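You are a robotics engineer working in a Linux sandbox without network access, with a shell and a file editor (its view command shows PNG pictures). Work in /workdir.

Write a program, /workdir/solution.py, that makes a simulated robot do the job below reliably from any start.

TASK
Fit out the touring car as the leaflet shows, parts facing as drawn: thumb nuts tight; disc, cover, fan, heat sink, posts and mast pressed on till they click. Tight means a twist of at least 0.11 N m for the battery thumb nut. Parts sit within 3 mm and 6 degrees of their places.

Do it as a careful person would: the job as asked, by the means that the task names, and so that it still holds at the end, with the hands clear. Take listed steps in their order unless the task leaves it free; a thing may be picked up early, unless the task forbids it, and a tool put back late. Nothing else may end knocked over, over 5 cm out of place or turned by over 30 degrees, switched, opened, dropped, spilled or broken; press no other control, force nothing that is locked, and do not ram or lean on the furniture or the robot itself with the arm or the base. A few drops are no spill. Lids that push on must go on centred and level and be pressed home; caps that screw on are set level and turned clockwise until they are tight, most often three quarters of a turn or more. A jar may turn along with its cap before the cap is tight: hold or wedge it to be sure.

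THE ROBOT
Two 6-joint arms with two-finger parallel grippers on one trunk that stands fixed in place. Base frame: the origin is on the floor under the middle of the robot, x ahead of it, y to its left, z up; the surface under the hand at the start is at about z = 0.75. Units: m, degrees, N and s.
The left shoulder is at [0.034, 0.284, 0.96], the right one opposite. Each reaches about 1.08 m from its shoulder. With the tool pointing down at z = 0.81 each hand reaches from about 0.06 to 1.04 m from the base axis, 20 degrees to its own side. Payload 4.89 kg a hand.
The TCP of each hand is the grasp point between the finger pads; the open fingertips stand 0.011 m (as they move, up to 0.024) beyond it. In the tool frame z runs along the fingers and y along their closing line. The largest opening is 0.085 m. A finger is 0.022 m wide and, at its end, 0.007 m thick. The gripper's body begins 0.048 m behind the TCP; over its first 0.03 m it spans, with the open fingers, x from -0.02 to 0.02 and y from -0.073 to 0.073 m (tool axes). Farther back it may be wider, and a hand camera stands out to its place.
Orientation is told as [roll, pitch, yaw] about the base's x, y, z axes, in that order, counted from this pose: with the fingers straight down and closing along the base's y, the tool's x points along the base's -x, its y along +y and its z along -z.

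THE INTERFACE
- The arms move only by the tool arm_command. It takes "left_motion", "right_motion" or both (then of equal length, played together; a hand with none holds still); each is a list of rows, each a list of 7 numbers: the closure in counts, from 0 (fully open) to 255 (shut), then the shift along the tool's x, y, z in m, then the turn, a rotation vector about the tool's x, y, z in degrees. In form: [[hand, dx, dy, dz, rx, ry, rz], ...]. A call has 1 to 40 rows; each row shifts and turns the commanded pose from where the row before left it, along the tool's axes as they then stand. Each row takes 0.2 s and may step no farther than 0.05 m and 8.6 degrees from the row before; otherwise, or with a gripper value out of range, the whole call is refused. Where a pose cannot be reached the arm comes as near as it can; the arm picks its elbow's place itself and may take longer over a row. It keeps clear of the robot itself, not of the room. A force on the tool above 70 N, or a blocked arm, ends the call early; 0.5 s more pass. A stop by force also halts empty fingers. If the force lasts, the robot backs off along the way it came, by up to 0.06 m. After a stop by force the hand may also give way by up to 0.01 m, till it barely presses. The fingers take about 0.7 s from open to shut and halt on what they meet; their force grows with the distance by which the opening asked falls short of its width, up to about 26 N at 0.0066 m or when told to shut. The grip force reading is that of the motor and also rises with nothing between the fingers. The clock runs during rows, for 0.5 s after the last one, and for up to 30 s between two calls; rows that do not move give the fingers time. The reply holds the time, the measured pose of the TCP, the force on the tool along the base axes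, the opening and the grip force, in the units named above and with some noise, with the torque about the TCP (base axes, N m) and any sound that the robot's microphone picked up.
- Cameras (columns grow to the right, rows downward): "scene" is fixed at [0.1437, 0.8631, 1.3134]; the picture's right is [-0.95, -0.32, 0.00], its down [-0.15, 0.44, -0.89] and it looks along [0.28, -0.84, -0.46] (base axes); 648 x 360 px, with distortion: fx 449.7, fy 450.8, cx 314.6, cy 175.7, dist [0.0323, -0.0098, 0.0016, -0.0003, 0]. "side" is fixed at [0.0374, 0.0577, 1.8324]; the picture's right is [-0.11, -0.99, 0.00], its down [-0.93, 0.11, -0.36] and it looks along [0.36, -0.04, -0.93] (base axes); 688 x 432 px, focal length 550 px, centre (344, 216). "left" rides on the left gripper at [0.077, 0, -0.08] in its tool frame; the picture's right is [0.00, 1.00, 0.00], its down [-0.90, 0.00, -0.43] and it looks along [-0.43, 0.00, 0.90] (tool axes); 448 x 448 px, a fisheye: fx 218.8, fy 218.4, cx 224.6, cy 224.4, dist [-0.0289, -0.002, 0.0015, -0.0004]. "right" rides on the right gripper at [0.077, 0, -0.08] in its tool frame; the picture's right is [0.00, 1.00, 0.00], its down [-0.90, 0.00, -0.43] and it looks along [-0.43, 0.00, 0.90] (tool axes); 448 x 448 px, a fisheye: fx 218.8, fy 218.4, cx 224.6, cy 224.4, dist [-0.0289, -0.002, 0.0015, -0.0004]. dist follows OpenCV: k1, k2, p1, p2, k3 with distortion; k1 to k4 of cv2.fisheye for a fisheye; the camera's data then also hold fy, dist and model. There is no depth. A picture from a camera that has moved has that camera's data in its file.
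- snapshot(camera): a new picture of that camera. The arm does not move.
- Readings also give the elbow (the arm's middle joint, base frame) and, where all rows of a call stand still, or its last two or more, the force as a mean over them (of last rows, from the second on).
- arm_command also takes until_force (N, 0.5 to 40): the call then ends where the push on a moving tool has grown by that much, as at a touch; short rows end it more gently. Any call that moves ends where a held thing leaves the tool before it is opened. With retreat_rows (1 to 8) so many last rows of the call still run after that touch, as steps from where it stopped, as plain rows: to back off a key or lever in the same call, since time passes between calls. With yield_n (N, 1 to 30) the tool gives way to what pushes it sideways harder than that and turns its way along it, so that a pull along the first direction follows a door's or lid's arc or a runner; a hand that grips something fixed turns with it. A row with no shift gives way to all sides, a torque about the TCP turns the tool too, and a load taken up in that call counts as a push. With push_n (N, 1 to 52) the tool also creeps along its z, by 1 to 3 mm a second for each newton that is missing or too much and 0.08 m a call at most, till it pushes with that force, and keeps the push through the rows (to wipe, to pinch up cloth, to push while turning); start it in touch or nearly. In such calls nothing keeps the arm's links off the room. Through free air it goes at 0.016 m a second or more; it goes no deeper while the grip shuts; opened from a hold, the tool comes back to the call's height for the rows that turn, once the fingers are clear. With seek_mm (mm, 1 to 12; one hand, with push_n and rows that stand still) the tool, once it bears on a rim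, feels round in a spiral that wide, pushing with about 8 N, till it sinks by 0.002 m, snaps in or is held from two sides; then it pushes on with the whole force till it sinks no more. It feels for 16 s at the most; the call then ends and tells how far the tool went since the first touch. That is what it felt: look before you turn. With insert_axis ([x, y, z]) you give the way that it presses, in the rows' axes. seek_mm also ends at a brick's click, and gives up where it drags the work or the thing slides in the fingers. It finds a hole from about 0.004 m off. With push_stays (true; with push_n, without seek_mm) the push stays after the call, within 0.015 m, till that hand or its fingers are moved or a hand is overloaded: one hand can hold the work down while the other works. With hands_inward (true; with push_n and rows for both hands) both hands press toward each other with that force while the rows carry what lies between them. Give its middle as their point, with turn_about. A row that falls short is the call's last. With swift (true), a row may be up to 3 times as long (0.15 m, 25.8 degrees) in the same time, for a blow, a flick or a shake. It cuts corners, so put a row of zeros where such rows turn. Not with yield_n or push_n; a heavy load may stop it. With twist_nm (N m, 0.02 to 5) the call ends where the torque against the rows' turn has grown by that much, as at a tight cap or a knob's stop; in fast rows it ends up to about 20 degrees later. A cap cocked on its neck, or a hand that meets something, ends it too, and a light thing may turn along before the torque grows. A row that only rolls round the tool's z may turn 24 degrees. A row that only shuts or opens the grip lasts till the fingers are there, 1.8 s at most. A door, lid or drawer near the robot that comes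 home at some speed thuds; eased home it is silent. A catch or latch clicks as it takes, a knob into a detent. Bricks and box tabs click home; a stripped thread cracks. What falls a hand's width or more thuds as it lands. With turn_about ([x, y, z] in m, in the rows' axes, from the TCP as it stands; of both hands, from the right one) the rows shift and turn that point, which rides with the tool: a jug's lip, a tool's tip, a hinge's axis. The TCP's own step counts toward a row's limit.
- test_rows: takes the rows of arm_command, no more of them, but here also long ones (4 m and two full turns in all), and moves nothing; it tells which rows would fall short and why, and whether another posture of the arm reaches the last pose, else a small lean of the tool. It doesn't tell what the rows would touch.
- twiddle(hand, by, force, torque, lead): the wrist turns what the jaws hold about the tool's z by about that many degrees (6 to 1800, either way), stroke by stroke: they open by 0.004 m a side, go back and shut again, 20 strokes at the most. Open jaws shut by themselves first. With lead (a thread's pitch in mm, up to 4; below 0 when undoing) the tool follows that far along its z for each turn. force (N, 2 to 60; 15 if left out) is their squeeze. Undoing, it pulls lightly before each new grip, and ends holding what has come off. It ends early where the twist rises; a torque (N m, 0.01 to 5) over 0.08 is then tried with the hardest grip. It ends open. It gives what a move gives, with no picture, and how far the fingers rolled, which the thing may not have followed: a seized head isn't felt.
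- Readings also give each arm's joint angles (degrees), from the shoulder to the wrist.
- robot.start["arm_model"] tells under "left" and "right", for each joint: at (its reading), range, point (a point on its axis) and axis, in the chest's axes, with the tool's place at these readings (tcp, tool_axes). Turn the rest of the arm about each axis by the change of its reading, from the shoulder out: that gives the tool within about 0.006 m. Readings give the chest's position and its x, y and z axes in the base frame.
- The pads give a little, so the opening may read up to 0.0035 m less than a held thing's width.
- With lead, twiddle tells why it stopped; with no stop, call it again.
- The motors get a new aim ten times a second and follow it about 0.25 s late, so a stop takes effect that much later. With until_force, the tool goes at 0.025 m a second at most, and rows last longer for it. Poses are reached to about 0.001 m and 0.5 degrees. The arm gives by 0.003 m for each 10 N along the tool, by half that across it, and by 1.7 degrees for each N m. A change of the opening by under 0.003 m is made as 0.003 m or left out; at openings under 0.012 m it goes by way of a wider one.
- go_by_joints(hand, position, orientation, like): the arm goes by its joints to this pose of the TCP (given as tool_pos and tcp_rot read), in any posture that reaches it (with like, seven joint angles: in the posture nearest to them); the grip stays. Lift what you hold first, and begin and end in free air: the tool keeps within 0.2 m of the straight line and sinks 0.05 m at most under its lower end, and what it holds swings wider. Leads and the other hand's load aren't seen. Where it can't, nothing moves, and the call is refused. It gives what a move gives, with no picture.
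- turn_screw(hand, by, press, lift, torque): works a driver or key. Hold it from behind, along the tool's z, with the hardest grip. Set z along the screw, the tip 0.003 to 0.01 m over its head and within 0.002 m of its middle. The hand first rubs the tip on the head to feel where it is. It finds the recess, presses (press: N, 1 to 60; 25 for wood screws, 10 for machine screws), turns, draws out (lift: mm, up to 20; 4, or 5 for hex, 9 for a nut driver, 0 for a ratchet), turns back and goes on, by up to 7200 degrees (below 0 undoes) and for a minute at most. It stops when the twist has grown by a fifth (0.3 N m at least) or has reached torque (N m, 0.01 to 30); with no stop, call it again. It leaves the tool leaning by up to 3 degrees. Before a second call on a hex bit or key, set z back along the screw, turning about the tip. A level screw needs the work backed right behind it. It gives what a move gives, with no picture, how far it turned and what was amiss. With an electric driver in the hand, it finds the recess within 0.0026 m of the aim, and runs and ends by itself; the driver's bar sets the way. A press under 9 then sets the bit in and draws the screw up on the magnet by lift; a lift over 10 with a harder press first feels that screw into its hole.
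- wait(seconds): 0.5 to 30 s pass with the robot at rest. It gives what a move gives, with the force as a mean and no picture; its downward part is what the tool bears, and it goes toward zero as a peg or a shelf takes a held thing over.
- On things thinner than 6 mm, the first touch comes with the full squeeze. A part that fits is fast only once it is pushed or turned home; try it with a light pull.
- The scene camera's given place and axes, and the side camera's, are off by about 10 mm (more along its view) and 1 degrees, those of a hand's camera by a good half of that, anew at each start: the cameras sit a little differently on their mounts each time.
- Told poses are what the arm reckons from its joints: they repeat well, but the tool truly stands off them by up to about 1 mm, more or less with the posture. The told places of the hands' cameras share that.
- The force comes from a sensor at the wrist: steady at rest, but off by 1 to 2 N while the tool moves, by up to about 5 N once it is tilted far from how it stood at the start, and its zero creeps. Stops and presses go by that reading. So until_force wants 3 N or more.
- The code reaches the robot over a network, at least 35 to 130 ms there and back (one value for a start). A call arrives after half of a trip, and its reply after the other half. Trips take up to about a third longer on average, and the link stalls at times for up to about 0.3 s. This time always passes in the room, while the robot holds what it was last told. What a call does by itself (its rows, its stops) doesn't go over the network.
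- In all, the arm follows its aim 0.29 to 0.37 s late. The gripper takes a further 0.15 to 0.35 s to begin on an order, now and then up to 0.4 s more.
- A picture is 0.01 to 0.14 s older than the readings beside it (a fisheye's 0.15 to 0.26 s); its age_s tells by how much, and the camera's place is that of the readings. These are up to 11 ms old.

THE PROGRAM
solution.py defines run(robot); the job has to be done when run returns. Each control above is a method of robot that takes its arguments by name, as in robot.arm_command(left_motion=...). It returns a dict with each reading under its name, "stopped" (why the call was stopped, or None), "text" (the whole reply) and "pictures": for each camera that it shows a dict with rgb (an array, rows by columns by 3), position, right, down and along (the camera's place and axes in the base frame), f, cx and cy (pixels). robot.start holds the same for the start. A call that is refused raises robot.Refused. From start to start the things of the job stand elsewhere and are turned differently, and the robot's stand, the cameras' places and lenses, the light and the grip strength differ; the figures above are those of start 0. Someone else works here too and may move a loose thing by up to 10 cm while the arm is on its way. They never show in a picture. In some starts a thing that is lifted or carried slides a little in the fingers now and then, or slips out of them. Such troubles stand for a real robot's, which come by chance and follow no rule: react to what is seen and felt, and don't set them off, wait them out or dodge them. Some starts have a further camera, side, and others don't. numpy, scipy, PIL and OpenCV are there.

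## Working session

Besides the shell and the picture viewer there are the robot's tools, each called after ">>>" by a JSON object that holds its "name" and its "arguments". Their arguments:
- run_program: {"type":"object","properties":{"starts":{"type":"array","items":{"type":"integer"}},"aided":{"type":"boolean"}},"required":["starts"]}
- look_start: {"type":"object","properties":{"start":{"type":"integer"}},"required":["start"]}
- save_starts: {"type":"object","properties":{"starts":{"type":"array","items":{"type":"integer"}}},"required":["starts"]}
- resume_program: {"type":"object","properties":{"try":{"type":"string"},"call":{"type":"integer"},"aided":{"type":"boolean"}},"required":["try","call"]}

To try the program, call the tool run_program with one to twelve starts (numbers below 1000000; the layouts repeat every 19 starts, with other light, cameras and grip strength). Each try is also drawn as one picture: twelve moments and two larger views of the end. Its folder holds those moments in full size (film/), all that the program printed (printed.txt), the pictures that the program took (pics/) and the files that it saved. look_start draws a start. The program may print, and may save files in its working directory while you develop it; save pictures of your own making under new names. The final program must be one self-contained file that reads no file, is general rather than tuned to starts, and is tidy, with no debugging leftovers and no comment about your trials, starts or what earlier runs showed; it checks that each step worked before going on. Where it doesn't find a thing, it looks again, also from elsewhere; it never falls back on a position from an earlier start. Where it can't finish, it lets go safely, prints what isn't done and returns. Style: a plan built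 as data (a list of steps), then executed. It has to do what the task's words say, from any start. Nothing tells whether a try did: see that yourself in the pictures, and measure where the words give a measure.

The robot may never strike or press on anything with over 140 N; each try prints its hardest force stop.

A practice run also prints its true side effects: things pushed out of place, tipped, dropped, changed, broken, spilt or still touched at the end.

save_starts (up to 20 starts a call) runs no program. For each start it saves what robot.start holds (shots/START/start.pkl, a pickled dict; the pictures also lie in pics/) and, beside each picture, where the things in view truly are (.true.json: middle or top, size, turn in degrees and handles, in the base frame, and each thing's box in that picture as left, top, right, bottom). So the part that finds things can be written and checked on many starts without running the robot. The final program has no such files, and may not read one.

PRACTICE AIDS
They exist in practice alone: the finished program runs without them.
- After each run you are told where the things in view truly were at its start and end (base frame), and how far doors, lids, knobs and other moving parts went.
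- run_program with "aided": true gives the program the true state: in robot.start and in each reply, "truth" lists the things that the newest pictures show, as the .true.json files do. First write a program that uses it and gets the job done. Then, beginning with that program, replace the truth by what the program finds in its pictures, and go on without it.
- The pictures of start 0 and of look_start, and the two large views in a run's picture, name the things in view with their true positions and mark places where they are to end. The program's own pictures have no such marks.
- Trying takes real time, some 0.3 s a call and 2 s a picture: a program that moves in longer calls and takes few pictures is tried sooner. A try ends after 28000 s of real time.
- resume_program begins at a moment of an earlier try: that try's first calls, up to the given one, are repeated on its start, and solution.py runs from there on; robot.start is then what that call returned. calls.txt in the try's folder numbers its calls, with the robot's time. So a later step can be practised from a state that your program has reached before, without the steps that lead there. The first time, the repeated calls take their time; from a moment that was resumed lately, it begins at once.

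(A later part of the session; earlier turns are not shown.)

View /workdir/runs/037_start4024/film.png

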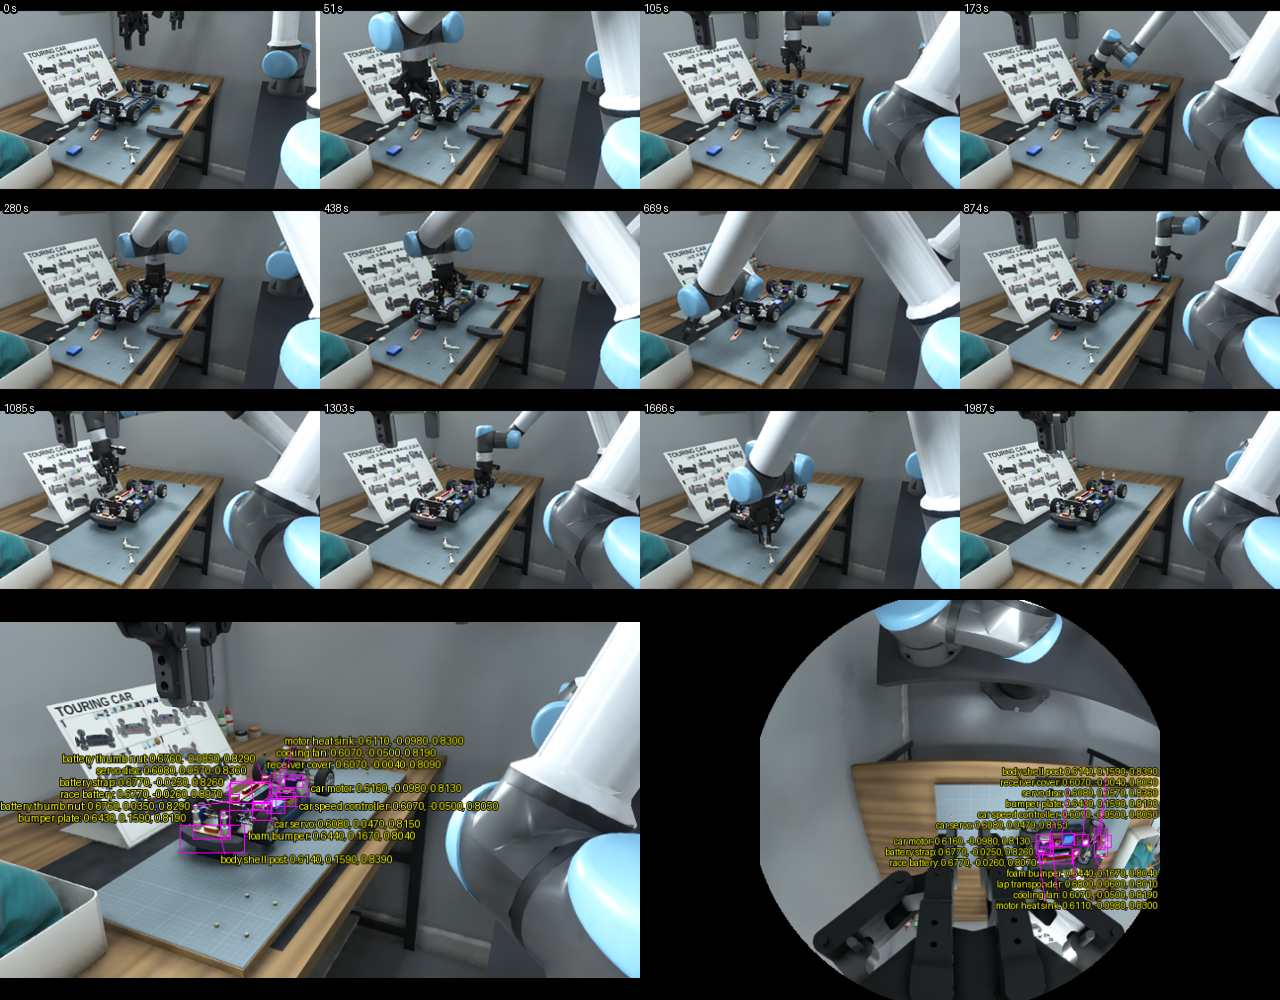

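View /workdir/runs/037_start4026/film.png

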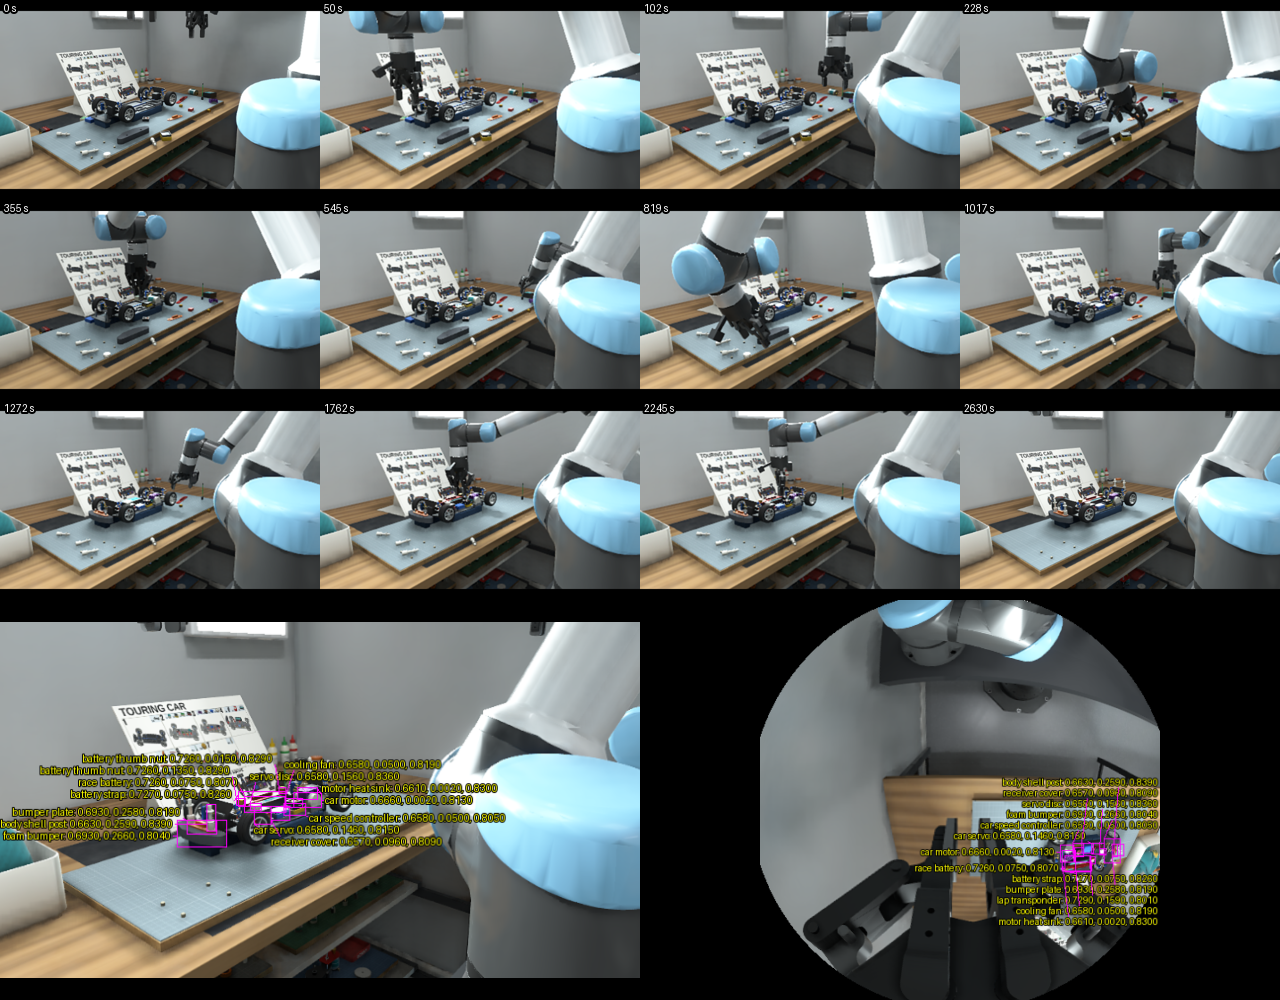

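```bash
cd /workdir && grep -n "NUT_TORQUE" solution.py | head -2; for s in 4020 4021 4022 4023 4024 4025 4026 4027 4028 4029; do echo -n "$s twiddles: "; grep -c twiddle runs/037_start$s/calls.txt; done; grep twiddle runs/037_start4026/calls.txt
cat > tmp/zoomends.py <<'E'
import glob,cv2,numpy as np
cent={4020:(315,225),4021:(240,225),4022:(275,195),4023:(280,210),4024:(255,200),4025:(270,215),4026:(265,205),4027:(300,195),4028:(265,215),4029:(270,215)}
ims=[]
for s,(x,y) in cent.items():
    f=sorted(glob.glob(f'/workdir/runs/037_start{s}/film/*.png'))[-1]; im=cv2.imread(f)
    c=cv2.resize(im[y-75:y+65,x-100:x+100],None,fx=2.5,fy=2.5,interpolation=cv2.INTER_CUBIC); cv2.putText(c,str(s),(4,16),0,.6,(0,255,255),2); ims.append(c)
while len(ims)%4: ims.append(0*ims[0])
cv2.imwrite('/workdir/tmp/o.png',np.vstack([np.hstack(ims[i:i+4]) for i in range(0,len(ims),4)]))
E
./py tmp/zoomends.py
```

```text
2196:CLICK_FORCE, NUT_TORQUE, NUT_PITCH = 34, 0.16, 0.8
2510:                stopped = arm.twiddle(1080, NUT_TORQUE, NUT_PITCH)
4020 twiddles: 6
4021 twiddles: 6
4022 twiddles: 6
4023 twiddles: 6
4024 twiddles: 6
4025 twiddles: 6
4026 twiddles: 10
4027 twiddles: 6
4028 twiddles: 6
4029 twiddles: 6
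809 1458.2 s twiddle
810 1519.2 s twiddle
811 1544.7 s twiddle
898 1761.7 s twiddle
899 1822.9 s twiddle
900 1884.2 s twiddle
901 1946.0 s twiddle
1010 2184.0 s twiddle
1011 2245.2 s twiddle
1012 2270.5 s twiddle
```

View /workdir/tmp/o.png

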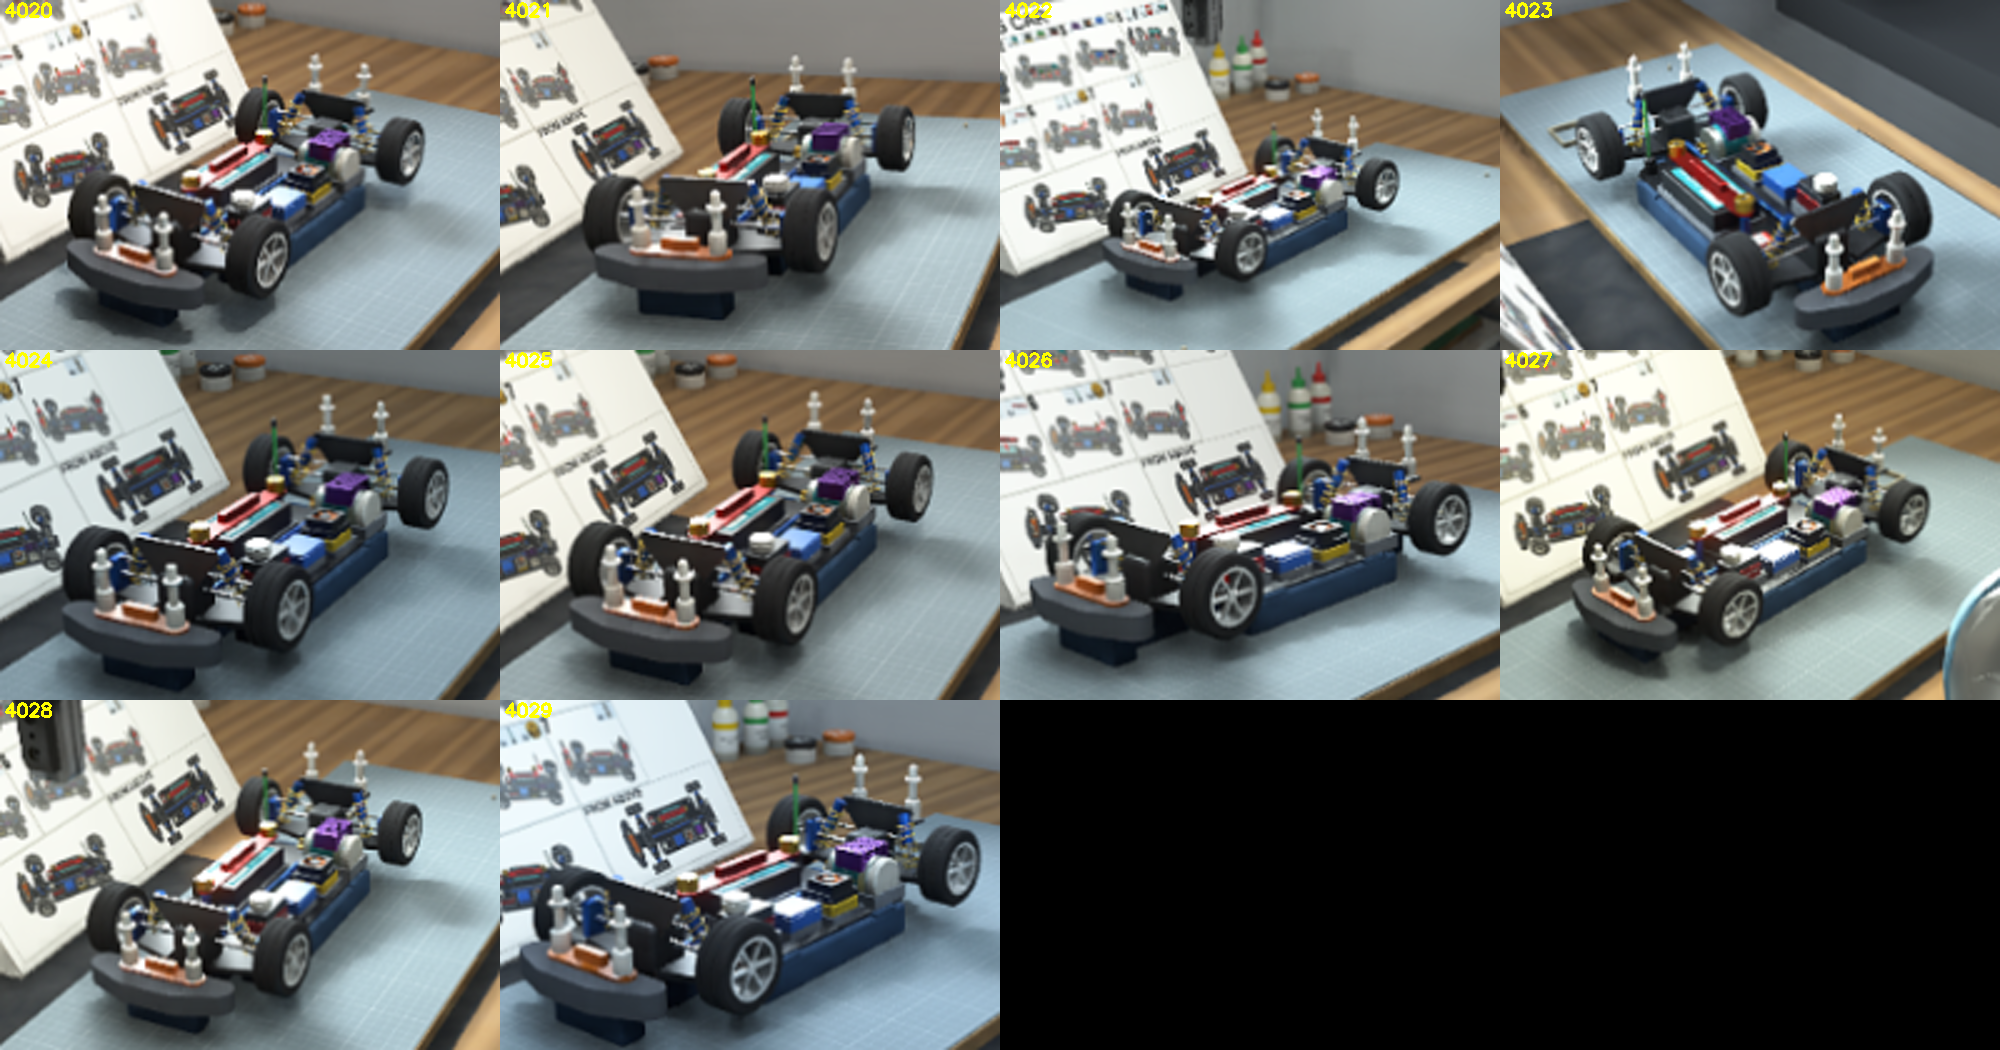

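```bash
cd /workdir && cmp solution.py runs/037_start4029/solution.py && echo "identical to the tested file"; grep -nE "open\(|pickle|truth|imwrite|np\.(load|save)|import os|print\(" solution.py; grep -niE "trial|earlier run|start [0-9]|todo|debug" solution.py; sed -n 1,30p solution.py; sed -n 2183,2240p solution.py; sed -n 2532,2562p solution.py
```

```text
identical to the tested file
2296:                print(f"{self.part.kind.name}: {trouble}")
2553:                print(f"{step.joint.outcome}: {step}")
2555:        print(trouble)
2560:        print(f"not done: {step}")
2562:        print("all parts are fitted")
1192:            trials = np.repeat(poses, tries, 0)
1193:            twists = RANDOM.normal(0, step, (len(trials), 6)) * (RANDOM.random((len(trials), 6)) < 0.5)
1195:            trials[:, :3, 3] += (trials[:, :3, :3] @ twists[:, :3, None])[..., 0]
1196:            trials[:, :3, :3] = trials[:, :3, :3] @ Rotation.from_rotvec(twists[:, 3:] / levers).as_matrix()
1197:            gaps = self.gaps_below(trials)
1198:            trials[:, 2, 3] -= np.where(np.arange(len(trials)) % tries > tries / 3, gaps, np.minimum(gaps, 0))
1199:            scores = skin.score(trials, self.evidence, doubt).reshape(count, tries)
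1200:            poses = trials[np.arange(count) * tries + scores.argmax(1)]
"""Fit out the touring car as its leaflet shows.

Every part, the car and the hand are modelled as unions of convex prisms. The hand cameras find
the models in the room, a planner picks grips that clear the surroundings, and each part is
seated by touch and then checked by eye. Lengths are in millimetres, angles in degrees and poses
are 4 x 4 matrices.
"""
from contextlib import suppress
from dataclasses import dataclass, field
from functools import cached_property, lru_cache
from heapq import heappop, heappush
from itertools import islice, product

import cv2
import numpy as np
from scipy.ndimage import gaussian_filter
from scipy.spatial.transform import Rotation

cv2.setNumThreads(1)

# ---------------------------------------------------------------------------------------------
# Poses and solids
# ---------------------------------------------------------------------------------------------

X, Y, Z = np.eye(3)
SAME = np.eye(4)


def pose_of(rotation, position):
    pose = np.eye(4)

@dataclass
class Joint:
    """How a part is fastened: how far above its seat it may stop before that, and the force that seeks it."""
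    outcome: str
    resting: float
    highest: float
    force: float


LAID = Joint("seated", resting=0, highest=2.3, force=10)
CLICKED = Joint("clicked on", resting=0, highest=2.4, force=25)
SCREWED = Joint("tight", resting=5.3, highest=6.8, force=8)
CLICK_FORCE, NUT_TORQUE, NUT_PITCH = 34, 0.16, 0.8


@dataclass(eq=False)
class Step:
    """A part's seat, how far above that it meets the car and may be let go, and the kinds that lie under it."""
    kind: Kind
    place: tuple
    joint: Joint
    entry: float
    early: float = 0
    after: tuple = ()

    def __str__(self):
        return f"the {self.kind.name} at x = {self.place[0]}, y = {self.place[1]} mm on the car"

    @property
    def seat(self):
        return shift(*self.place)

    def misfit(self, pose):
        """How far a pose is beside the seat, above it and turned from it."""
        offset, axis = pose[:3, 3] - self.place, self.kind.axis
        if axis is None or self.kind.lettering:
            angle = min(angle_between(pose @ like, SAME) for like in self.kind.fits)
        else:
            angle = tilt_of(self.kind, pose)
        return length(offset[:2]), offset[2], angle

    def is_home(self, pose, leeway=1.0):
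        beside, above, angle = np.divide(self.misfit(pose), leeway)
        return beside < 2.5 and abs(above) < 2.2 and angle < (4 if self.kind.lettering else 5.5)

    def is_over(self, pose):
        beside, above, _ = self.misfit(pose)
        return beside < 4 and -3 < above < self.joint.highest + self.early + 1

    def is_engaged(self, pose):
        return self.is_over(pose) and self.misfit(pose)[2] < 12


PLAN = [
    Step(MOTOR, (-73, 32, 47), LAID, entry=11),
    Step(CONTROLLER, (-25, 36, 39.5), LAID, entry=6),
    Step(RECEIVER, (21, 36, 37), LAID, entry=7),

# ---------------------------------------------------------------------------------------------
# The job
# ---------------------------------------------------------------------------------------------

def carry_out(cell, step):
    """Fit the nearest loose part of a step's kind, and tell whether that worked."""
    part = min((part for part in cell.scene.parts if part.kind is step.kind and not part.fitted),
               key=lambda part: np.inf if part.pose is None else length(part.place - step.place))
    part.fitted = Fitter(cell, step, part).fit()
    return part.fitted


def run(robot):
    """Go through the plan in its order, and then once more through whatever is left of it."""
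    cell, to_do = Cell(robot, Scene([Part(step.kind) for step in PLAN])), list(PLAN)
    try:
        cell.get_bearings()
        for step in PLAN * 2:
            if step in to_do and not any(other.kind in step.after for other in to_do) and carry_out(cell, step):
                to_do.remove(step)
                print(f"{step.joint.outcome}: {step}")
    except Exception as trouble:
        print(trouble)
    for arm in cell.arms:
        with suppress(Trouble):
            cell.park(arm)
    for step in to_do:
        print(f"not done: {step}")
    if not to_do:
        print("all parts are fitted")
```

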